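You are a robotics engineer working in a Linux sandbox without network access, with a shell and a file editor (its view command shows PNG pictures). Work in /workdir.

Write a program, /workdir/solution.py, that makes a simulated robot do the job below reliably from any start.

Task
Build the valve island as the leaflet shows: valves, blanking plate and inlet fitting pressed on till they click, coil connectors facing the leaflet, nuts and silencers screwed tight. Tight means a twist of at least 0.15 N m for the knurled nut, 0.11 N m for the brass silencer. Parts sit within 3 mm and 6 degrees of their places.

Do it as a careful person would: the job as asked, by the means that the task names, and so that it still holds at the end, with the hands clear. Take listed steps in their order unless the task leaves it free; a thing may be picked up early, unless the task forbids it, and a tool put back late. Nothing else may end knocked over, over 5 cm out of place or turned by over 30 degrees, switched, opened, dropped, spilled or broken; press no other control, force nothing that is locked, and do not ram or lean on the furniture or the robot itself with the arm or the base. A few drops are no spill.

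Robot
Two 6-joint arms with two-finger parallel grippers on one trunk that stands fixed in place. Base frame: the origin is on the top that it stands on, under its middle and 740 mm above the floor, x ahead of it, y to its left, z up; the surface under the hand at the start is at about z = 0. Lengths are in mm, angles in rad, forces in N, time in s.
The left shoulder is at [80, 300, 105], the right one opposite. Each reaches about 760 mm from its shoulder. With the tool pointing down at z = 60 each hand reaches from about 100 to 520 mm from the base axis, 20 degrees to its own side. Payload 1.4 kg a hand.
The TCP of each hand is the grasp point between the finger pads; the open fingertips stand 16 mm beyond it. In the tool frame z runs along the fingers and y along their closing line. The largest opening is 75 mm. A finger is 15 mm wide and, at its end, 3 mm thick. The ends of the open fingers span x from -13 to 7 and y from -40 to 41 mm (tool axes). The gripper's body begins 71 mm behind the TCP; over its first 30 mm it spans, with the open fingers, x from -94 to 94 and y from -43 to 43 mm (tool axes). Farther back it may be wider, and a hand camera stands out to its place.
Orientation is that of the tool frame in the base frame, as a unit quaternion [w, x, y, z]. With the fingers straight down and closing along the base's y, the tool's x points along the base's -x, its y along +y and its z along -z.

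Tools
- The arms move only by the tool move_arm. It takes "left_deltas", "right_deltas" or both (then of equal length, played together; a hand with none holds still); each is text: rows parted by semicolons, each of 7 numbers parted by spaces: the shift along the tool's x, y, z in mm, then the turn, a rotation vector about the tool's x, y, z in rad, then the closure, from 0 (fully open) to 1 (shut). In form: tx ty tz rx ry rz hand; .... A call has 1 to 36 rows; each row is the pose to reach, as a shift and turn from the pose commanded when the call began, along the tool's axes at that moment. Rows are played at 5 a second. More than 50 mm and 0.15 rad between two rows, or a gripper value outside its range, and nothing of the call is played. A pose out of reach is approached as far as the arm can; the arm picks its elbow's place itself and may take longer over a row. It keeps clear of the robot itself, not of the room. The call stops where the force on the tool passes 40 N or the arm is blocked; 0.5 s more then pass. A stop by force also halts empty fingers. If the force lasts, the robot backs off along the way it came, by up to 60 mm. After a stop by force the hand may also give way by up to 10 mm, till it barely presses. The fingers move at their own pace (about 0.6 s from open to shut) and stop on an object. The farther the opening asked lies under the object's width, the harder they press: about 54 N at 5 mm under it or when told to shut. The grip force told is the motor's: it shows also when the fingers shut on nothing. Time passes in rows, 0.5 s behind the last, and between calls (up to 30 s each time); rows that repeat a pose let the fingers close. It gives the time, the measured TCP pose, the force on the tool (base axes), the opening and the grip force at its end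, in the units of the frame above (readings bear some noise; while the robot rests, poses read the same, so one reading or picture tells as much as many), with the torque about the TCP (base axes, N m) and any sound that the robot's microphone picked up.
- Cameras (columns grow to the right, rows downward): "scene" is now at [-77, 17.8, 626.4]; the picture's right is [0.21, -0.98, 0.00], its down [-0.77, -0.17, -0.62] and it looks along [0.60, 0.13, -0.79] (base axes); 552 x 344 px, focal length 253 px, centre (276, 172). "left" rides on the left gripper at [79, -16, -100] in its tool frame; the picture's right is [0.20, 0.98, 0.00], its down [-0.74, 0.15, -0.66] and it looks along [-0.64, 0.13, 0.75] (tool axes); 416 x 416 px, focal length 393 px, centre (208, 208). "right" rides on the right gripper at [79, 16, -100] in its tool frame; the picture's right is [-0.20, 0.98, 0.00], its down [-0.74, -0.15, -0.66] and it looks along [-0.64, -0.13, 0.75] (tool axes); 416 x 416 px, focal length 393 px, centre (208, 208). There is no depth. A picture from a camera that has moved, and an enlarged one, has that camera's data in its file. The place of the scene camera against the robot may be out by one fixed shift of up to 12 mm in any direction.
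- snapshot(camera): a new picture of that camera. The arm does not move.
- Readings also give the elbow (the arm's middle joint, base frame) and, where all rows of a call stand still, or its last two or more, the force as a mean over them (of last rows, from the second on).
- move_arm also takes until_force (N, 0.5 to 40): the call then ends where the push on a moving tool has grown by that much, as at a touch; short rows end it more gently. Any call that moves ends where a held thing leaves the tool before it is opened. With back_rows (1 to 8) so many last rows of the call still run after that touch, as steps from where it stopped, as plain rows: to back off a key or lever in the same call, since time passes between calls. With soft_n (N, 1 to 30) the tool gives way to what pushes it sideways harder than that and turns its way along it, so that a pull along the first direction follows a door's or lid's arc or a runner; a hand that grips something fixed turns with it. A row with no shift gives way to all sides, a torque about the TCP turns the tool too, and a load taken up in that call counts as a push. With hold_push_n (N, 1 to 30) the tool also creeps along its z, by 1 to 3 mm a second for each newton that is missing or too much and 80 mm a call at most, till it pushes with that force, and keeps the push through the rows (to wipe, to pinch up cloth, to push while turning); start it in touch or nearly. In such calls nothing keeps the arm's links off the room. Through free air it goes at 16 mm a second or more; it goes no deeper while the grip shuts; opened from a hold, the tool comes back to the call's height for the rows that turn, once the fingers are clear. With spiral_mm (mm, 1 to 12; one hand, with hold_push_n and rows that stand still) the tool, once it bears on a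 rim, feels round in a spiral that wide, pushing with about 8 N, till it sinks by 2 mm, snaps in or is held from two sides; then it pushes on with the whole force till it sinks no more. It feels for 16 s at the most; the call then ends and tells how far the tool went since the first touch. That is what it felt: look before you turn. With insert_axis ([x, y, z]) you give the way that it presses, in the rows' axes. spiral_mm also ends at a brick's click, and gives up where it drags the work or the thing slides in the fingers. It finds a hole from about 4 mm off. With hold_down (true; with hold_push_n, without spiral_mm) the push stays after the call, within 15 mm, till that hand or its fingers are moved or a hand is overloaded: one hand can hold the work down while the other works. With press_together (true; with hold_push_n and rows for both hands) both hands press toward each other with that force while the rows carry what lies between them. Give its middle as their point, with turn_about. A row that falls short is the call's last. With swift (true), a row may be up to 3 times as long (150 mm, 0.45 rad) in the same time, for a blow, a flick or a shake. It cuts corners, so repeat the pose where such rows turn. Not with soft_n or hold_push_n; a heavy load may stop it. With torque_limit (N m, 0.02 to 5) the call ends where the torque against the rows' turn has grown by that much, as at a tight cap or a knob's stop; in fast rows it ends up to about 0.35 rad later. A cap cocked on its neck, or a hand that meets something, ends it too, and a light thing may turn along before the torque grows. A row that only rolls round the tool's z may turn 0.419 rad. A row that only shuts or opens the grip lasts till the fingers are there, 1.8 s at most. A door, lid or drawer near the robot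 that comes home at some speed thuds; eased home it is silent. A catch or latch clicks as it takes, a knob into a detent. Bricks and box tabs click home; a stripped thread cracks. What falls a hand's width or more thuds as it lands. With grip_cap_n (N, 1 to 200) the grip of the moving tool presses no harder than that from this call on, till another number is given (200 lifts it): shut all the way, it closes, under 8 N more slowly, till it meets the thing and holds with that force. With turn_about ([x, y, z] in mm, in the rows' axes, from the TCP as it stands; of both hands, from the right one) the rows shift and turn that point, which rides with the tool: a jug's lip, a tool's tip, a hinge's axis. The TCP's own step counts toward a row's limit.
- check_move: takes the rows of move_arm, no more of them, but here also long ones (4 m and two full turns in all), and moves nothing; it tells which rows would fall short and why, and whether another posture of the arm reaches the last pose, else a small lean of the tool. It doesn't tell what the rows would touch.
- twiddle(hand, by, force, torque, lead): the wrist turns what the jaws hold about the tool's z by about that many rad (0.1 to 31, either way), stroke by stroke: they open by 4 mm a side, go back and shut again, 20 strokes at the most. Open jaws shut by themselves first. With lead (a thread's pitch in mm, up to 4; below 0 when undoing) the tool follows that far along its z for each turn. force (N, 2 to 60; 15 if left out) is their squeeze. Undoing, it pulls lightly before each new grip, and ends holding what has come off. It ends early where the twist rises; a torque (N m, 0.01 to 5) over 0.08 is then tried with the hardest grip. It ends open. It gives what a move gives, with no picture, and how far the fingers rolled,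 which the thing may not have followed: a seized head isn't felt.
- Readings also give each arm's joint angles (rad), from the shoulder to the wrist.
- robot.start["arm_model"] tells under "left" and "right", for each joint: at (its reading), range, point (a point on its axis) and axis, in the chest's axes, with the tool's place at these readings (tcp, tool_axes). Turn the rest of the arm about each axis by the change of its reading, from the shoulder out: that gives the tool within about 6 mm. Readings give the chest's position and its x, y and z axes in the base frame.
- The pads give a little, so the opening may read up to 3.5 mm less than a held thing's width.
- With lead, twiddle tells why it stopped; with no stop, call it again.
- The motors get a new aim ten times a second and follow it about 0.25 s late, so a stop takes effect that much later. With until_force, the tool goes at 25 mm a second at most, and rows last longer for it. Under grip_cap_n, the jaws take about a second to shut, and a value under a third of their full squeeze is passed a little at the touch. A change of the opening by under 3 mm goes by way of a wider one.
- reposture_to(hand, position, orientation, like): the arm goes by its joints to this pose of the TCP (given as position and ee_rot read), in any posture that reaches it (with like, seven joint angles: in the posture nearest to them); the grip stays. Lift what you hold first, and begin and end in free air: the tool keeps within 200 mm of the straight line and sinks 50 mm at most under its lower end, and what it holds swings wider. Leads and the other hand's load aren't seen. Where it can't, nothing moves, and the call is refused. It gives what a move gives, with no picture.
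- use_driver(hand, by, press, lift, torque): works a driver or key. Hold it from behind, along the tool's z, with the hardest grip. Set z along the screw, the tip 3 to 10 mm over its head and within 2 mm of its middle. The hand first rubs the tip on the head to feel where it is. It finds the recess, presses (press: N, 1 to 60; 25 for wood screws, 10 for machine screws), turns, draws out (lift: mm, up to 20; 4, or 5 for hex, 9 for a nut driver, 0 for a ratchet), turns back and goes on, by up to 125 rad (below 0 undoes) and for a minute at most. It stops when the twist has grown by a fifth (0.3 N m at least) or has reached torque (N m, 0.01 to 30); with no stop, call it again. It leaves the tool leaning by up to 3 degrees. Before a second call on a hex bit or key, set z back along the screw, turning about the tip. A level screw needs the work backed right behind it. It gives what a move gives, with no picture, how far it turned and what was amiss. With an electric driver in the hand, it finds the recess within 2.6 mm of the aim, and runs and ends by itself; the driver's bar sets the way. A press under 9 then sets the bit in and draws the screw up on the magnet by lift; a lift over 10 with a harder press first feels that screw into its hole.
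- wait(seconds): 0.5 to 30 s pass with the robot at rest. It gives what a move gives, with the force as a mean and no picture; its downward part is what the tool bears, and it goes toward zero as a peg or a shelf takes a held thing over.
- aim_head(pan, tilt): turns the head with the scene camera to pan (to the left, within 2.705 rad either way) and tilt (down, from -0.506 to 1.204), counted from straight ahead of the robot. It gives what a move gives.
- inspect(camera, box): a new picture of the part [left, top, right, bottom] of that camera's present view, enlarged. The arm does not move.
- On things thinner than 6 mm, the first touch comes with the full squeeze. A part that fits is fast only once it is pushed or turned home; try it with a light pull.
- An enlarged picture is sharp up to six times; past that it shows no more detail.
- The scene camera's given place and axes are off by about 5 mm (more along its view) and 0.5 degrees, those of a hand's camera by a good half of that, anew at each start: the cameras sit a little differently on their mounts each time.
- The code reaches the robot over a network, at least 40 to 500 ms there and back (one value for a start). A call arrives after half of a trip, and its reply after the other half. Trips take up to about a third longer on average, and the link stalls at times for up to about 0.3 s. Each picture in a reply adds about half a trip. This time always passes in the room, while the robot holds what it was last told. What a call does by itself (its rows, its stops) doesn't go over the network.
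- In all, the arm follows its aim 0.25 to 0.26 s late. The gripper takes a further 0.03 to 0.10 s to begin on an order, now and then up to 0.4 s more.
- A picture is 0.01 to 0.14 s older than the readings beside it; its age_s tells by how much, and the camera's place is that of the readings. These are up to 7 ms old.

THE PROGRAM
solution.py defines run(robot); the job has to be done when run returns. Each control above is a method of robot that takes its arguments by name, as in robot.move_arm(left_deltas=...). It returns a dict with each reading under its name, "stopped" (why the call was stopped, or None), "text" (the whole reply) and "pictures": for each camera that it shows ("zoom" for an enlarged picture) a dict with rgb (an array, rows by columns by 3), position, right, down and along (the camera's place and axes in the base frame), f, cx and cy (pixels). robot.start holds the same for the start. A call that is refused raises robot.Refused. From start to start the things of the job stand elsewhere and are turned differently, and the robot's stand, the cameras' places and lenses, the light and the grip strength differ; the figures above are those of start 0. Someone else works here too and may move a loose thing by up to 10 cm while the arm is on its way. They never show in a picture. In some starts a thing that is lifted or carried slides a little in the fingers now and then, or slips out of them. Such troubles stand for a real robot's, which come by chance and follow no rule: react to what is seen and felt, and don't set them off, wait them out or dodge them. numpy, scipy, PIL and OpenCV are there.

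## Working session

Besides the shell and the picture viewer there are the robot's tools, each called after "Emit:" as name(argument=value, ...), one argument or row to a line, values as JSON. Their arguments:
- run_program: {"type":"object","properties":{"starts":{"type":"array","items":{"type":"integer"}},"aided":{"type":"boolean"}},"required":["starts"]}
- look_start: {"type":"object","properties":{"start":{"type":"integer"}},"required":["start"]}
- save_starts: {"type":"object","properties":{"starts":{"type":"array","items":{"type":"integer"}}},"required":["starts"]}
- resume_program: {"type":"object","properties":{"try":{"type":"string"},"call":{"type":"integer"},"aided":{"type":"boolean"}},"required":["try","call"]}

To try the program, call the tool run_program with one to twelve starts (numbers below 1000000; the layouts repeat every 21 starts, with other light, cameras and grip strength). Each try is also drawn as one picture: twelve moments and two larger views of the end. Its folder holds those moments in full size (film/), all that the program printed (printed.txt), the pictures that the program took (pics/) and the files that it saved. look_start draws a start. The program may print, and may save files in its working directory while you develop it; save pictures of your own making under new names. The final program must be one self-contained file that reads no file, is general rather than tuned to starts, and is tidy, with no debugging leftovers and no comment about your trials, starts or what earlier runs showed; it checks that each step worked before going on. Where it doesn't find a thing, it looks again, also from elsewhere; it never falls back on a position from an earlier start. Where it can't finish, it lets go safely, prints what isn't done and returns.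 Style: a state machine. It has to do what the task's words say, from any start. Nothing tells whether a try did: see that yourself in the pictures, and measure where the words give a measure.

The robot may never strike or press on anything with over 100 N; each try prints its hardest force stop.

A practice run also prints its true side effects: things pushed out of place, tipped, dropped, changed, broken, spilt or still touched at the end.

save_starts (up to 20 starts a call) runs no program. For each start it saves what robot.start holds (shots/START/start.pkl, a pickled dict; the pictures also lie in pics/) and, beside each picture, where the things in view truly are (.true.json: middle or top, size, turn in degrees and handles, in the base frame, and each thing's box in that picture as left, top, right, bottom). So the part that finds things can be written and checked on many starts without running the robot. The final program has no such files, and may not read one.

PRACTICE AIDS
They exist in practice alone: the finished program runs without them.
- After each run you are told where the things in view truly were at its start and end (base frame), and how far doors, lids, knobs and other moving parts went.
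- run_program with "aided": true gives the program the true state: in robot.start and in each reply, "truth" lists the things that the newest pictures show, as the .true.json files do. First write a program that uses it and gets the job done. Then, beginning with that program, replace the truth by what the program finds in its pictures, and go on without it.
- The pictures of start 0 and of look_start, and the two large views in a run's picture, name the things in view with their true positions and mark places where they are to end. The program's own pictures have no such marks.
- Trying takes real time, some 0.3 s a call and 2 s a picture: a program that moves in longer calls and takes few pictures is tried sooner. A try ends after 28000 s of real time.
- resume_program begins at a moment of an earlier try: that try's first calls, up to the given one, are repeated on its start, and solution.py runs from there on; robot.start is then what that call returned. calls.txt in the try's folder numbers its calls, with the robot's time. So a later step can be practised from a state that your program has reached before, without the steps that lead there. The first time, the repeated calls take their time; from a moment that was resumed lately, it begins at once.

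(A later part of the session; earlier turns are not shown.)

```bash
cd /workdir && cat src/h_*.py src/i_*.py
```

```text
# ----------------------------------------------------------------------------------------------------------
# What is known of the workplace
# ----------------------------------------------------------------------------------------------------------

# How high over its place a part first meets the pins, the hole or the stem.
MEETS_AT = {"silencer": 9.0, "fitting": 13.0, "coil": 38.0, "nut": 10.0}

# Of those that are screwed: the thread's length and pitch, how high up the fingertips take them, and N m for tight.
Thread = collections.namedtuple("Thread", "length pitch grip_height tight")
THREADS = {"silencer": Thread(5.0, 1.67, 20.0, 0.11), "nut": Thread(8.0, 1.25, 4.5, 0.15)}

CELL = 10.0
CELLS_X, CELLS_Y = np.arange(-700, 701, CELL), np.arange(-400, 401, CELL)


class Slot:
    """A place on the island, in the manifold's frame, and the leaflet's step in which it is filled."""

    def __init__(self, step, kind, x, y, z, under=None):
        self.step, self.kind, self.shape, self.seat, self.under = step, kind, SHAPES[kind], shift(x, y, z), under
        self.meets_at, self.thread = MEETS_AT.get(kind, 7.2), THREADS.get(kind)
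        self.rests_at = self.thread.length if self.thread else 0.0
        self.clicks = not self.thread and kind != "coil"
        self.filled = self.fast = self.done = self.snapped = False
        self.standing, self.tries = self.rests_at, 0

    def __str__(self):
        name = self.kind + " valve" * (self.kind in VALVE_COLOURS)
        return f"{name} on the {self.under}" if self.under else name


def island_slots(order):
    slots = [Slot(2, "silencer", x, 0, DECK - 9) for x in EXHAUSTS] + [Slot(3, "fitting", INLET, 0, DECK - 14)]
    for x, kind in zip(STATIONS, order):
        slots.append(Slot(3 if kind == "plate" else 4, kind, x, 0, DECK))
        if kind != "plate":
            slots.append(Slot(5, "coil", x, STEM_Y - COIL_HOLE_Y, DECK + 28, slots[-1]))
            slots.append(Slot(6, "nut", x, STEM_Y, DECK + 56, slots[-1]))
    return sorted(slots, key=lambda s: s.step)


class World:
    """Things are (shape, pose, how far in mm the pose may be off)."""

    def __init__(self, arms):
        self.arms, self.M, self.clicks_heard = arms, None, 0
        self.fixtures, self.slots, self.loose = [], [], []
        self.not_found, self.failed_poses, self.barred_poses = [], [], {arm.side: [] for arm in arms}
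        self.bare = np.zeros((len(CELLS_Y), len(CELLS_X)), bool)

    def fixed_things(self, but=()):
        things = self.fixtures + [(s.shape, self.M @ s.seat, 4) for s in self.slots if s.filled and s not in but]
        for arm in self.arms:
            if arm not in but:
                things += [(shape, T, 10) for shape, T in [(FOOT, shift(*arm.foot)), *arm.body(arm.q, arm.width)]]
        return things + [(POLE, self.arms[0].stand, 12)]

    def obstacles(self, *but):
        """All things but these arms, parts and slots."""
        return self.fixed_things(but) + [(p.shape, p.T, 3) for p in self.loose if p not in but]

    def island(self):
        """The manifold with the parts on it that can sit in one way only, and the other parts on it."""
        exact = [s for s in self.slots if s.done and s.clicks and s.kind not in ROUND]
        solids = [solid.moved(s.seat) for s in exact for solid in s.shape.solids]
        marks = [(apply(s.seat, ring), colour) for s in exact for ring, colour in s.shape.marks]
        others = [(s.shape, self.M @ s.seat, 1.5) for s in self.slots if s.filled and s not in exact]
        return Shape(MANIFOLD.solids + solids, MANIFOLD.marks + marks), others

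    def heed_clicks(self, arm, in_hand=None):
        """Takes in which catches have taken hold or let go. A pop may also be that of a valve next to the hand's."""
        while arm.clicks:
            point, snap, pop = arm.clicks.pop(0)
            self.clicks_heard += 1
            slots = [s for s in self.slots if s.clicks and (s.filled or s is in_hand)]
            distances = [abs(apply(inv(self.M @ s.seat), point)[0]) for s in slots]
            for slot, distance in zip(slots, distances):
                if distance == min(distances):
                    slot.fast, slot.snapped = not pop, slot.snapped or snap
                elif pop and distance < 60 and slot.kind in VALVE_COLOURS and in_hand not in slots:
                    slot.fast = False
                slot.done &= slot.fast

    def left_over(self, kind):
        return COUNTS[kind] - sum(s.filled and s.kind == kind for s in self.slots)

    def missing(self):
        """The kinds of which fewer loose parts are known than there must be."""
        return [k for k in SHAPES if sum(p.kind == k and p.quality > CERTAIN for p in self.loose) < self.left_over(k)]

    def notice(self, viewer, picture, centre, span):
        """Takes in what a picture shows of the table within a square round the centre, and gives the parts there."""
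        def in_view(part):
            inside = np.abs((part.middle - centre) @ self.M[:3, :2]).max() < span
            return inside and picture.shows(picture.project(apply(part.T, part.shape.corners))).all()

        known = self.fixed_things([viewer]) + [(OUTLETS, self.M, 2)] + (viewer.covers(2) if viewer in self.arms else [])
        evidence = Evidence(picture, viewer.table, centre, known)
        pixels = plane_pixels(evidence.picture, self.M, CELLS_X, CELLS_Y)
        self.bare |= evidence.picture.shows(pixels) & (sample(evidence.table * ~evidence.covered, pixels) > 0.7)
        self.loose = [p for p in self.loose if not (in_view(p) and evidence.denies(p.shape, p.T))]
        found = list(filter(in_view, find_parts(evidence, list(filter(self.left_over, SHAPES)), centre, 1.4 * span)))
        for part in found:
            rivals = [p for p in self.loose if p.overlaps(part)]
            if all(part.merit > p.merit * (0.5 if p.kind == part.kind else 1) for p in rivals):
                self.loose = [p for p in self.loose if p not in rivals] + [part]
                for same in (p for p in rivals if p.kind == part.kind and apart(p.T, part.T) < 8):
                    part.checked, part.spaced = same.checked, same.spaced
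        return [p for p in found if p in self.loose]

    def forget_surplus(self):
        """Keeps as many of each kind as there must be; what a close look did not find before counts less."""
        ranked = sorted(self.loose, key=lambda p: -p.quality / (1 + sum(map(p.overlaps, self.not_found))))
        self.loose = [p for kind in SHAPES for p in [p for p in ranked if p.kind == kind][:self.left_over(kind)]]

    def free_spots(self, part):
        """A few places on the bare table where this part could be set down, within easy reach of one arm or both."""
        free = cv2.morphologyEx(np.uint8(self.bare), cv2.MORPH_CLOSE, disc(2))
        for shape, T, _ in self.obstacles(part, *self.arms) + [(FOOT, shift(*arm.foot), 0) for arm in self.arms]:
            fill(free, (apply(inv(self.M) @ T, shape.corners)[:, :2] - [CELLS_X[0], CELLS_Y[0]]) / CELL, 0)
        room = CELL * cv2.distanceTransform(np.pad(free, 1), cv2.DIST_L2, 5)[1:-1, 1:-1].ravel()
        points = apply(self.M, np.dstack(np.meshgrid(CELLS_X, CELLS_Y, 0)).reshape(-1, 3))
        near, far = (norm(points - arm.foot) for arm in self.arms)
        worth = 3 * np.minimum(room, part.shape.radius + 45) - 0.1 * norm(points - part.middle)
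        worth[room < part.shape.radius + 12] = -np.inf
        spots = []
        for strain in (np.abs(near - 300), np.maximum(near, far), np.abs(near - 420), np.abs(near - 340)):
            best = np.argmax(worth - 0.6 * strain)
            if np.isfinite(worth[best]):
                spots.append(points[best])
                worth[norm(points - points[best]) < 60] = -np.inf
        return spots
# ----------------------------------------------------------------------------------------------------------
# Planning: ways for an arm, and the grips that bring a part to its place
# ----------------------------------------------------------------------------------------------------------

SELF_MARGIN, TRAVEL_MARGIN = 10.0, 15.0
FOLDED = np.array([0.0, -14.0, 110.0, 82.0, 0.0, 0.0]) * DEG

# Where the pads may take a part: the axis that they close along, the point between them, the width, and a penalty.
VALVE_HOLDS = [(0, (0, -4, 16), 26, 0), (0, (0, -20, 22), 26, 1.5), (0, (0, 20, 19), 26, 2), (0, (0, -27, 28), 26, 5),
               (0, (0, 27, 24), 26, 5), (1, (0, 0, 17), 70, 8), (2, (0, -16, 17), 34, 1)]
HOLDS = {
    "plate": [(0, (0, 0, 12.5), 26, 0), (0, (0, -20, 12.5), 26, 2), (0, (0, 20, 12.5), 26, 2), (0, (0, 0, 8), 26, 1),
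              (0, (0, 0, 4), 26, 1), (1, (0, 0, 12.5), 70, 8), (1, (0, 0, 4), 70, 8), (2, (0, 0, 8), 16, 1)],
    "coil": [(0, (0, -6, 14), 24, 0), (0, (0, -6, 21), 24, 1), (0, (0, -16, 24), 24, 4), (0, (0, 6, 23), 24, 4),
             (1, (0, 0, 14), 44, 3), (2, (0, -8, 14), 28, 1)],
    "nut": [(0, (0, 0, 12), 22, 0), (0, (0, 0, 8), 22, 1), (0, (0, 0, 5), 22, 2), (2, (0, 0, 8), 16, 4)],
    "silencer": [(0, (0, 0, 27), 16, 0), (0, (0, 0, 35), 16, 1.5), (0, (0, 3, 27), 16, 2), (0, (0, -3, 27), 16, 2),
                 (2, (0, 0, 21.5), 43, 5)],
    "fitting": [(0, (0, 0, 28), 17.5, 0), (0, (0, 0, 34), 17.5, 1.5), (0, (0, 3, 29), 17.5, 2),
                (0, (0, -3, 29), 17.5, 2), (2, (0, 0, 20), 40, 5)],
    **{colour: VALVE_HOLDS for colour in VALVE_COLOURS},
}


def pointing_down(yaw, tilt=0.0):
    """The tool's orientation with its fingers down, their ends swung by tilt toward the heading yaw."""
    return rz(yaw) @ ry(math.pi - tilt)


def bearing(arm, point):
    return math.atan2(*(point - arm.foot)[1::-1])


def clearance(arm, q, obstacles, opening=None, most=TRAVEL_MARGIN):
    """How far the arm and its load keep off the obstacles and off the arm itself; bulky links count 3 mm less."""
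    body = arm.body(q, arm.width if opening is None else opening)
    front = body[:1] + ([(arm.load.shape, body[0][1] @ arm.load.T)] if arm.load and opening is None else [])
    own = gap(front + body[1:3], [(FOOT, shift(*arm.foot)), body[5]], SELF_MARGIN)
    if own < SELF_MARGIN:
        return own - SELF_MARGIN
    return min(gap(front, obstacles, most), gap(body[1:], obstacles, most + 3) - 3, lowest(body[1:]) - 3)


def height(arm, q):
    """Of the lowest point of the hand and its load."""
    hand = arm.body(q, arm.width)[:3]
    return lowest(hand + ([(arm.load.shape, hand[0][1] @ arm.load.T)] if arm.load else []))


def plan_route(arm, goal, obstacles):
    """Joint postures that take the arm to the goal: up by the shoulder, across, if need be folded, and down."""
    def lifted(q, level):
        while height(arm, q) < level and q[1] > -45 * DEG:
            q = q - np.eye(6)[1] * DEG
        return q

    def least_clearance(route, enough):
        least = TRAVEL_MARGIN
        for a, b in zip([start] + route, route):
            for q in np.linspace(a, b, int(np.abs(b - a) @ [600, 600, 400, 250, 180, 130] / 35) + 2)[1:]:
                least = min(least, clearance(arm, q, obstacles), height(arm, q))
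                if least < enough:
                    return least
        return least

    start, routes = arm.q, []
    for level in (85, 135, 190):
        routes.append([lifted(start, level), lifted(goal, level), goal])
    for route, roll in itertools.product(routes[:2], (0, -90 * DEG, 90 * DEG)):
        routes.append([route[0], *(np.r_[q[0], FOLDED[1:5], roll] for q in (start, goal)), *route[1:]])
    if norm(offset(arm.true_pose(goal), arm.tool)[:2]) < 60:
        routes.insert(0, [goal])
    wanted = min(min(clearance(arm, q, obstacles), height(arm, q)) for q in (start, goal)) - 2
    for enough in (wanted, min(wanted - 2, 6)):
        for route in routes:
            if least_clearance(route, enough) >= enough and arm.permits(route):
                return route
    raise Trouble(f"no clear way for the {arm.side} arm")


def plan_view(world, arm, target, distance=220, roll=0.0, part=None):
    """A posture from which the hand's camera looks down on the target past the fingers, as steeply as it can."""
    sight = unit(arm.mount[:3, 2] - 0.2 * arm.mount[:3, 1])
    poses, costs = [], []
    for tilt, sway, twist, stretch in itertools.product(range(0, 66, 5), (0, -20, 20), (0, -40, 40, -90, 90),
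                                                        (1, 1.25, 1.6, 2)):
        R = pointing_down(bearing(arm, target), tilt * DEG) @ rx(sway * DEG) @ rz(roll + twist * DEG)
        poses.append(pose(R, target - R @ (arm.mount[:3, 3] + distance * stretch * sight)))
        costs.append(math.acos(-R[2] @ sight) / DEG + 40 * stretch + 0.6 * abs(sway) + 0.5 * abs(twist))
    postures, room = arm.postures(np.array(poses))
    options, obstacles = [], world.obstacles(arm, part)
    for i in np.argsort(costs):
        q, eye = postures[i], apply(poses[i], arm.mount[:3, 3])
        if options and costs[i] > min(options)[0]:
            break
        if room[i] > 3 * DEG and height(arm, q) > 85 and clearance(arm, q, obstacles, most=25) >= 25:
            hidden = any(shape.hides(apply(inv(T), [target]), apply(inv(T), eye), -1)[0] for shape, T, _ in obstacles)
            options.append((costs[i] + 70 * hidden + 10 * (45 - arm.self_gap(q, world.arms)), i))
    if not options:
        raise Trouble(f"no view for the {arm.side} hand")
    return postures[min(options)[1]]


@functools.lru_cache(maxsize=None)
def grips(kind):
    """All ways to hold a part: the tool's poses in the part's frame, the widths and the penalties."""
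    found = []
    for axis, point, width, penalty in HOLDS[kind]:
        for side in (1,) if kind in ROUND and axis == 0 else (1, -1):
            y, z = side * np.eye(3)[axis], np.eye(3)[axis - 1]
            for turn in np.arange(36) * 10 * DEG:
                tool = pose(np.c_[np.cross(y, z), y, z] @ ry(turn), point) @ shift(*-PAD)
                found.append((tool, width, penalty))
    return tuple(np.array(column) for column in zip(*found))


def off_the_table(tools):
    """Which of these poses of the tool keep the hand's camera, heel and fingertips above the table."""
    points, least = np.array([[90, 0, -115, 1], [-99, 0, -58, 1], [7, 0, 16, 1], [-4, 0, 16, 1]]), [19, 5, -1.5, -1.5]
    return (tools[..., 2, :] @ points.T > least).all(-1)


def best_opening(arm, tool, width, obstacles):
    """The opening for fingers that come down round a part of this width, and the play that they then have."""
    q, high = arm.above(tool, (0, 40))
    options = []
    for spare in (9, 6, 4, 2.5):
        opening = min(width + 2 * spare, FULL_OPENING)
        play = min((opening - width) / 2, clearance(arm, q, obstacles, opening, 9))
        if options and play <= options[-1][1] and opening < options[-1][0]:
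            break
        options.append((opening, play))
    opening, play = options[-1]
    return opening, min(play, clearance(arm, high, obstacles, opening, 9))


def collide(tools, opening, obstacles):
    """A quick test: which of these poses of the tool, all near one another, put the hand into an obstacle."""
    fingers = finger_shape(opening)
    points = np.vstack([fingers.corners, fingers.rim[fingers.rim[:, 2] > -45][::2], GRIPPER.solids[0].corners, (90, 0, -115)])
    points = (points @ tools[:, :3, :3].transpose(0, 2, 1) + tools[:, None, :3, 3]).reshape(-1, 3)
    inside = np.zeros(len(points), bool)
    for shape, T, _ in obstacles:
        if shape.distance(apply(inv(T), tools[:1, :3, 3]))[0] < 150:
            local = apply(inv(T), points)
            near = ((local > shape.low - 1) & (local < shape.high + 1)).all(1)
            inside[near] |= shape.distance(local[near]) < 1
    return inside.reshape(len(tools), -1).any(1)


class Move:
    """An arm takes a part that lies at `source` with the tool at `grip` in the part's frame, and brings it to `target`."""

    def __init__(self, arm, grip, width, play, source, target, final):
        self.arm, self.grip, self.width, self.play = arm, grip, width, play
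        self.source, self.target, self.final = source, target, final


def plan_move(world, part, slot, aside=False, coming=()):
    """The first move of the cheapest series that brings a part to its slot, or None.

    Between two moves the part is set down, to be taken anew from another side or by the other arm.
    aside: the first move has to end on a free spot of the table.
    coming: things that are not there yet, but are to count as obstacles.
    """
    tools, widths, penalties = grips(part.kind)
    stops = [part.T, world.M @ shift(z=slot.rests_at) @ slot.seat]
    for spot, rest in itertools.product(world.free_spots(part), rest_poses(part.kind)[:1 if upright(part.T) else None]):
        yaws = [0] if part.kind in ROUND and abs(rest[2, 2]) > 0.9 else np.arange(12) * 30 * DEG
        stops += [pose(rz(yaw), spot) @ rest for yaw in yaws]
    spins = np.array([pose(rz(a)) for a in np.arange(24 if part.kind in ROUND else 1) * 15 * DEG])
    hands = (np.array(stops)[:, None] @ spins)[:, :, None] @ tools

    # A stable part may be let go askew, where the hand would otherwise meet the table.
    askew = np.zeros(hands.shape[:3])
    for _ in range(0 if upright(part.T) or part.kind in ("silencer", "fitting") else 2):
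        low = ~off_the_table(hands) & (np.arange(len(stops)) > 1)[:, None, None]
        askew += low
        for side in (-1, 1):
            chosen = low & (side * hands[..., 2, 0] > 0.4)
            hands[chosen] = shift(z=2) @ hands[chosen] @ pose(ry(-side * 10 * DEG), PAD) @ shift(*-PAD)

    usable = (np.abs(hands[..., 2, 1]) < 0.14) & (hands[..., 2, 2] < -0.45) & off_the_table(hands)
    usable[1] &= not slot.thread or widths < 30
    for stop, width in itertools.product((0, 1), set(widths)):
        chosen = usable[stop] & (widths == width)
        if chosen.any():
            usable[stop, chosen] = ~collide(hands[stop, chosen], width + 5, [*world.obstacles(part, *world.arms), *coming])
    rise = np.zeros(hands.shape)
    rise[1, ..., 2, 3] = slot.meets_at - slot.rests_at + 8
    costs = np.full((len(world.arms), *usable.shape), np.inf)
    for arm, cost in zip(world.arms, costs):
        room = np.minimum(arm.postures(hands[usable])[1], arm.postures((hands + rise)[usable])[1]) / DEG
        room -= 2 * (np.nonzero(usable)[0] == 1)
        cost[usable] = np.where(room > 2.5, np.clip(9 - room, 0, None) ** 2 / 6, np.inf)
        if slot.thread:
            first_stroke = np.cumprod([np.isfinite(np.roll(cost[1], k, 0)) for k in range(12)], 0).sum(0)
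            cost[1] += 20 / (1 + first_stroke)
        cost += 4 * hands[..., 2, 0] ** 2 + penalties + 2 * askew + 4 * (arm is not world.arms[0])
        cost += np.clip(4 - (hands[..., 2, :] @ [*TIP, 1]), 0, None)
        for T in world.failed_poses:
            cost += 6 * (apart(hands, T) < 15)
        for T in world.barred_poses[arm.side]:
            cost[apart(hands, T) < 15] = np.inf

    # Nearness to other things is dear to reckon, so it is added only for the grips of the series that looks best.
    plays = {}
    for _ in range(300):
        series = cheapest_series(np.where(askew > 0, np.inf, costs), costs, aside)
        if series is None:
            return None
        if plays.keys() >= set(series):
            (a, _, _, g), (_, stop, _, _) = series[:2]
            source, target = (hands[index[1:]] @ inv(tools[g]) for index in series[:2])
            return Move(world.arms[a], tools[g], widths[g], plays[series[0]], source, target, stop == 1)
        for index in set(series) - plays.keys():
            arm, hand, g = world.arms[index[0]], hands[index[1:]], index[3]
            obstacles = [*world.obstacles(part, arm, world.arms[0]), *coming]
            play = plays[index] = best_opening(arm, hand, widths[g], obstacles)[1]
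            fits = gap([(GRIPPER, tools[g]), (CAMERAS[arm.side], tools[g])], [(part.shape, pose())], 4) >= 4
            costs[index] += max(0.0, 7 - play) ** 2 / 3 if play > 1.2 and fits else np.inf
            own = arm.self_gap(arm.postures(hand)[0], world.arms[1:])
            costs[index] += max(0.0, 35 - own) ** 2 / 30 if own > 0 else np.inf
    return None


def cheapest_series(taking, leaving, aside):
    """Indices (arm, stop, spin, grip), by turns of taking and leaving the part, from stop 0 to stop 1; or None."""
    take, leave = taking.min(2), leaving.min(2)
    to_go = [np.where(np.arange(take.shape[1]) == 1, 0, np.inf)]
    for _ in range(3):
        holding = (leave + to_go[-1][:, None]).min(1, keepdims=True)
        to_go.append(np.minimum(to_go[-1], 8 + (take + holding).min((0, 2))))
    to_go[-1][:1 + aside] = np.inf
    series, stop = [], 0
    while stop != 1:
        onward = leave + to_go.pop()[:, None]
        total = take[:, stop] + onward.min(1)
        if not np.isfinite(total.min()):
            return None
        a, g = np.unravel_index(total.argmin(), total.shape)
        series.append((a, stop, taking[a, stop, :, g].argmin(), g))
        stop = onward[a, :, g].argmin()
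        series.append((a, stop, leaving[a, stop, :, g].argmin(), g))
    return series


def lowest_point(things, R):
    """The point that meets a level surface first, of things that the tool carries at the orientation R."""
    corners = np.vstack([apply(T, shape.corners) for shape, T in things])
    heights = corners @ R[2]
    return corners[heights < heights.min() + 0.8].mean(0)


def plan_press(arm, point, orientations, opening, obstacles):
    """The tool's pose and the point of it that touches, for the first orientation that can bear down on a point."""
    for R in orientations:
        contact = lowest_point([(finger_shape(opening), pose())], R)
        tool = pose(R, point - R @ contact)
        postures, room = arm.postures(np.array([shift(z=8) @ tool, tool]))
        if room.min() > 2.5 * DEG and clearance(arm, postures[1], obstacles, opening, 3) >= 3:
            return tool, contact
    raise Trouble("no room to press")


def useful_shifts(arm, part, obstacles):
    """Clear shifts over the table that take a part into the open and within easy reach of the arm, the best first."""
    found = []
    for heading in bearing(arm, part.middle) + np.arange(24) * 15 * DEG:
        steps = np.r_[0, 24:201:8][:, None] * rz(heading)[:, 0]
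        gaps = np.array([gap([(part.shape, shift(*step) @ part.T)], obstacles) for step in steps])
        strain = np.clip(np.abs(norm(part.middle + steps - arm.foot) - 350) - 170, 0, None)
        costs = 0.5 * strain - gaps + 0.1 * norm(steps)
        costs[np.minimum.accumulate(gaps) < min(gaps[0] - 1, 12)] = np.inf
        if costs.argmin():
            found.append((costs.min(), steps[costs.argmin()]))
    return [step for _, step in sorted(found, key=lambda f: f[0])]


def resting_lift(things, tool, part):
    """How far the tool has to be raised till the things that it carries are clear of a part."""
    lifts = np.arange(75.0)
    points = (apply(part.T, part.shape.rim) - lifts[:, None, None] * UP).reshape(-1, 3)
    inside = np.any([shape.distance(apply(inv(tool @ T), points)) < 1 for shape, T in things], 0)
    return lifts[inside.reshape(len(lifts), -1).any(1)].max(initial=-1) + 1


# The tool starts at a pose and moves by a step. Where it can't get down behind the part, it rides on its far edge.
Push = collections.namedtuple("Push", "tool contact step riding")
PUSH_ANGLES = np.array(list(itertools.product(range(0, 77, 4), (0, -15, 15), (0, -45, 45, -70, 70, -90, 90, -105, 105))))


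def plan_push(arm, part, obstacles, opening=0, load=()):
    """How the closed fingers, or the (shape, pose) that they hold, can push or rake a part to a better place; or None."""
    pusher = [(finger_shape(opening), pose()), *load]
    tilt, sway, roll = PUSH_ANGLES.T * DEG
    turns = pointing_down(bearing(arm, part.middle) + sway, tilt) @ rz(roll)
    contacts = np.array([lowest_point(pusher, R) for R in turns])
    hands = pose(turns, -np.einsum("nij,nj->ni", turns, contacts))
    awkward = np.abs(PUSH_ANGLES) @ [1, 0.2, 0.05]

    def clear(tool, step):
        tools = np.array([shift(*step * share) @ tool for share in np.linspace(0, 1, 6)] + [shift(z=15) @ tool])
        postures, room = arm.postures(tools)
        return room.min() > 2 * DEG and all(clearance(arm, q, obstacles, opening, 3) >= 3 for q in postures) and all(
            gap([(shape, T @ held) for shape, held in load], obstacles, 5) >= 5 for T in tools)

    for step in useful_shifts(arm, part, obstacles)[:7]:
        way, options = unit(step), []
        line = part.middle * [1, 1, 0] + 5 * UP - np.arange(60)[:, None] * way
        rear = line[np.flatnonzero(part.shape.distance(apply(inv(part.T), line + 5 * UP)) < 0.5).max(initial=0)]
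        for beyond in (16, 10):
            tools = shift(*(rear - beyond * way)) @ hands
            hopeful = (contacts[:, 2] > 10) & (arm.postures(shift(z=20) @ tools)[1] > 2 * DEG)
            for i in sorted(np.flatnonzero(hopeful), key=awkward.__getitem__):
                lift = resting_lift(pusher, tools[i], part)
                edge = resting_lift(pusher, shift(*way * (beyond + 2)) @ tools[i], part)
                tool = shift(z=lift) @ tools[i]
                if 0.3 * beyond + lift <= edge < 34 and clear(tool, step):
                    options.append((awkward[i] - beyond, Push(tool, contacts[i], step, lift > 0)))
                    break
        if options:
            return min(options, key=lambda option: option[0])[1]
    return None


def plan_rake(world, arm, part):
    """A long part that the arm can take by one end to rake in a part beyond its reach, and that move; or None."""
    options = []
    for rake in world.loose:
        if rake is not part and rake.kind in ("plate", "coil", *VALVE_COLOURS):
            tools, widths, _ = grips(rake.kind)
            hands = rake.T @ tools
            usable = (np.abs(hands[:, 2, 1]) < 0.14) & (hands[:, 2, 2] < -0.45) & off_the_table(hands) & (widths < 30)
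            for g in np.flatnonzero(usable & (arm.postures(hands)[1] > 4 * DEG)):
                if all(apart(hands[g], T) > 15 for T in world.failed_poses + world.barred_poses[arm.side]):
                    options.append((apply(inv(tools[g]), rake.shape.corners)[:, 2].max(), rake, tools[g], widths[g]))
    tries = 0
    for _, rake, grip, width in sorted(options, key=lambda option: -option[0]):
        play = best_opening(arm, rake.T @ grip, width, world.obstacles(rake, arm, world.arms[0]))[1]
        if play > 3 and arm.self_gap(arm.postures(rake.T @ grip)[0], world.arms[1:]) > 25 and tries < 5:
            tries += 1
            if plan_push(arm, part, world.obstacles(part, arm, world.arms[0]), width, [(rake.shape, inv(grip))]):
                return rake, Move(arm, grip, width, play, rake.T, rake.T, False)
    return None


def plan_strokes(arm, centre, drop, opening, obstacles):
    """The longest clockwise run of tool poses whose fingers reach down round a point, and can sink with it by drop."""
    runs = []
    for tilt in (0, 8, 15, 22, 30):
        hand = pose(pointing_down(0, tilt * DEG)) @ shift(*-PAD)
        hand = shift(z=-lowest([(finger_shape(opening), hand)])) @ hand
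        tools = np.array([pose(rz(bearing(arm, centre) + a * DEG), centre) for a in np.arange(105, -106, -7.5)]) @ hand
        postures, room = arm.postures(shift(z=-drop) @ tools)
        room = np.minimum(room, arm.postures(tools)[1])
        usable = [r > 2 * DEG and clearance(arm, q, obstacles, opening, 3) >= 2 for q, r in zip(postures, room)]
        for good, run in itertools.groupby(range(len(tools)), usable.__getitem__):
            run = tools[list(run)]
            runs.append((good * len(run) - 0.15 * tilt, run))
    worth, run = max(runs, key=lambda r: r[0])
    if worth <= 0:
        raise Trouble("no room to turn")
    return run
```

```bash
cd /workdir && cat src/j_*.py
```

```text
# ----------------------------------------------------------------------------------------------------------
# What an arm does with the help of its camera
# ----------------------------------------------------------------------------------------------------------

SCREW_GRIP = 35.0


class Worker:
    """An arm at work. `local` is the manifold's pose as its camera last saw it from close by."""

    def __init__(self, arm, world):
        self.arm, self.world, self.local = arm, world, None

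    # Getting about

    def move(self, path):
        arm = self.arm
        if not arm.follow(path) and apart(arm.tool, arm.true_pose(path[-1])) > 12:
            raise Trouble(f"the {arm.side} arm fell short")

    def travel(self, goal):
        route = plan_route(self.arm, goal, self.world.obstacles(self.arm))
        self.move([q for q in route for _ in range(2)][:-1])

    def may_take(self, tool):
        """Whether the robot would let the arm come down to this pose of the tool and move a little about it."""
        arm = self.arm
        descent = arm.above(tool, (50, 25, 0))
        if min(arm.self_gap(q, self.world.arms) for q in descent) >= 45:
            return True
        around = arm.postures(np.array([shift(*4 * rz(a * DEG)[:, 0]) @ tool for a in range(0, 360, 90)]))[0]
        return arm.permits([*(np.r_[q[0], FOLDED[1:]] for q in (arm.q, descent[0])), *descent, *around], last=7)

    def rise(self, by):
        self.move(self.arm.above(self.arm.tool, np.linspace(0, by, int(by / 7) + 2)[1:]))

    def approach(self, tool, over):
        """Travels to well over a pose of the tool, and comes down to so far over it."""
        high, *path = self.arm.above(tool, over + np.array([18, 12, 6, 0]))
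        self.travel(high)
        self.move(path)

    def set_opening(self, opening):
        if abs(self.arm.width - opening) > 1:
            self.arm.grip([opening])

    def let_go(self, obstacles):
        """Eases the fingers open as far as there is room, and takes them up off the part."""
        arm = self.arm
        top = apply(arm.tool @ arm.load.T, arm.load.shape.corners)[:, 2].max()
        arm.grip([arm.width + 3.5, arm.width + 3.5, best_opening(arm, arm.tool, arm.width + 1, obstacles)[0]])
        arm.load = None
        self.rise(max(top + 14 - height(arm, arm.q), 20))

    # Looking

    def sight(self, span):
        """Finds the island in the hand's picture within span mm, and so learns more of the arm's errors."""
        arm, M = self.arm, self.world.M
        island, covers = self.world.island()
        picture, covers = arm.picture(), covers + arm.covers(2)
        centre, pivot = picture.on_level(picture.middle - [0, 80], DECK), arm.tool[:3, 3]
        for sway, lean in itertools.product((0, 4, -4), (0, 3.5, -3.5, 7, -7)):
            R = rot(rz(arm.q[0]) @ [sway, lean, 0] * DEG)
            T = search(island, pose(R, pivot - R @ pivot) @ M, picture, centre, span, np.arange(-6, 7, 3) * DEG, covers)
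            for reach in (6, 4):
                fit = fit_edges(island, T, [picture], [30, 30, 30, 0.1, 0.1, 0.1], covers, reach, rounds=6)
                T = fit.T
            if fit.support > 0.78 or arm.calibrated:
                break
        tool, lever = M @ inv(fit.T) @ arm.tool, np.eye(6)
        lever[:3, 3:] = -np.cross(np.eye(3), tool[:3, 3] - M[:3, 3])
        trace("sight", fit.support, fit.count, d6(offset(tool, arm.tool)))
        show("sight", picture, [(island, fit.T)], covers)
        if fit.support > 0.78 and fit.count > 100:
            arm.learn(tool, lever @ fit.spread @ lever.T)
            if arm.table is None:
                arm.table = table_colour(picture, fit.T)

    def look_at(self, point, span):
        """Goes to look down on the table round a point, and gives the parts there."""
        self.travel(plan_view(self.world, self.arm, point))
        return self.world.notice(self.arm, self.arm.picture(), point, span)

    def close_up(self, shape, T, margin):
        return self.arm.picture(apply(T, shape.corners), margin)

    def fit_part(self, kind, T, picture, span, sigma, covers):
        """Fits a part that is expected at T, give or take span mm; a hexagon is tried at several turns."""
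        shape, fits = SHAPES[kind], []
        for turn in (0, 20, -20) if kind in ("silencer", "fitting") else (0,):
            guess = T @ pose(rz(turn * DEG))
            found = search(shape, guess, picture, apply(T, shape.centre), span, covers=covers, grain=0.6)
            guess[:3, 3] += apply(found, shape.centre) - apply(guess, shape.centre)
            fits.append(fit_edges(shape, guess, [picture], sigma, covers, reach=1.5 + span / 10, rounds=6))
        return max(fits, key=lambda f: f.support)

    def locate(self, part, span):
        """Measures a part that lies just under the fingers."""
        covers = self.arm.covers(1.5) + [(s, T, 1) for s, T, _ in self.world.obstacles(part, *self.world.arms)]
        picture = self.close_up(part.shape, part.T, span + 3)
        fit = self.fit_part(part.kind, part.T, picture, span, [4, 4, 4, 0.012, 0.012, 0.12], covers)
        trace("locate", fit.support, d6(offset(fit.T, part.T)))
        show("locate", picture, [(part.shape, fit.T)], covers)
        if fit.support < 0.45:
            raise Trouble(f"the {part.kind} is not where it was")
        part.T = fit.T

    def measure_load(self):
        """Measures how the part sits between the fingers; it may have slid."""
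        arm, load = self.arm, self.arm.load
        T = arm.tool @ load.T
        picture = self.close_up(load.shape, T, 7)
        axes = np.kron(np.eye(2), arm.tool[:3, :3])
        stiffness = axes @ np.diag(np.array([2, 1, 2, 0.012, 0.03, 0.015]) ** -2) @ axes.T
        fit = self.fit_part(load.kind, T, picture, 7, stiffness, arm.covers()[:1])
        trace("load", fit.support, d6(offset(inv(arm.tool) @ fit.T, load.T)), arm.width)
        show("load", picture, [(load.shape, fit.T)], arm.covers()[:1])
        if fit.support < 0.4:
            raise Trouble(f"the {load.kind} is not held as it should be")
        load.T = inv(arm.tool) @ fit.T

    def measure_island(self):
        island, covers = self.world.island()
        picture, covers = self.arm.picture(), covers + self.arm.covers(1.5)
        fit = fit_edges(island, self.world.M, [picture], [2.5, 2.5, 2.5, 0.005, 0.005, 0.008], covers, reach=5, rounds=7)
        trace("island", fit.support, fit.count, d6(offset(fit.T, self.world.M)))
        show("island", picture, [(island, fit.T)], covers)
        if fit.support < 0.5:
            raise Trouble("the island is not where it should be")
        self.local = fit.T

    def measure_seated(self, slot, height_over):
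        """How far a part on the island is off its place, which it is expected to be so high over."""
        self.measure_island()
        seat = self.local @ slot.seat
        covers = self.arm.covers(1.5) + [(MANIFOLD, self.local, -0.5)]
        covers += [(s.shape, self.local @ s.seat, -0.3) for s in self.world.slots if s.filled and s is not slot]
        T = shift(z=height_over) @ seat
        picture = self.close_up(slot.shape, T, 10)
        fit = self.fit_part(slot.kind, T, picture, 8, [2, 2, 2, 0.02, 0.02, 0.1], covers)
        fit = fit_edges(slot.shape, fit.T, [picture], [0.15, 0.15, 9, 0.02, 0.02, 9], covers, reach=2, prior=T)
        trace("seated", fit.support, d6(offset(fit.T, seat)))
        show("seated", picture, [(slot.shape, fit.T)], covers)
        return fit

    # Putting a part in

    def hand_for(self, T):
        """The tool's pose that brings the load to T; a round one is turned no more than it has to be."""
        arm = self.arm
        return (spun_like(T, arm.tool @ arm.load.T) if arm.load.kind in ROUND else T) @ inv(arm.load.T)

    def height_over(self, slot):
        return (inv(self.local @ slot.seat) @ self.arm.tool @ self.arm.load.T)[2, 3]

    def enter(self, slot, aside):
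        """Lines the load up just over its pins, hole or stem, shifted by aside, and dips it. True if it went in."""
        arm = self.arm
        for over in (6.0, 4.5, 4.5):
            self.measure_load()
            self.measure_island()
            foot, before = arm.load.T[:3, 3], arm.tool
            way = arm.jacobian(arm.q, foot)[:, 1]
            meeting = shift(*(aside + (slot.meets_at - 1) * UP)) @ self.local @ slot.seat
            goal = self.hand_for(nudge(meeting, way / way[2] * np.repeat([over, 7], 3)))
            ok = arm.settle(goal, foot)
            trace("settled", ok, d6(offset(arm.tool @ shift(*foot), goal @ shift(*foot))))
            if norm(offset(arm.tool, before) * [1, 1, 0.5, 100, 100, 100]) < 3:
                break
        arm.dip(self.height_over(slot) - slot.meets_at + 7, foot)
        trace("dipped", slot.meets_at - self.height_over(slot), d6(offset(arm.tool, self.hand_for(self.local @ slot.seat))))
        deep = max(slot.meets_at - 3.5, slot.rests_at + 1.5)
        if self.height_over(slot) > deep:
            arm.dip(4, foot)
            trace("dipped", slot.meets_at - self.height_over(slot))
        return self.height_over(slot) < deep

    def bear_down(self, slot, point, forces):
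        """Pushes harder and harder till the slot's part clicks, and eases off."""
        for force in forces:
            self.world.heed_clicks(self.arm, slot)
            if not slot.fast:
                self.arm.push(force, point)
        self.arm.push(0, point)

    def stroke(self, tools, sink):
        """Shuts the fingers, turns them through these poses as they sink, and gives the twist that is left in the wrist."""
        arm = self.arm
        path = arm.solve(np.array([shift(z=-sink * s) @ T for s, T in zip(np.linspace(0, 1, len(tools)), tools)]), 0.0)
        arm.grip([0, 0], SCREW_GRIP)
        arm.follow(path[::-2][::-1], swift=True)
        return arm.moment[2]

    def swing_back(self, tools, opening):
        """Opens the fingers and takes them back to the first of these poses from wherever a stroke has ended."""
        arm = self.arm
        reached = np.argmin([norm(rotvec(inv(T) @ arm.tool)) for T in tools])
        arm.follow([arm.q, arm.q, *arm.solve(tools[:max(reached, 1):3][::-1], 0.0)], opening, swift=True)
```

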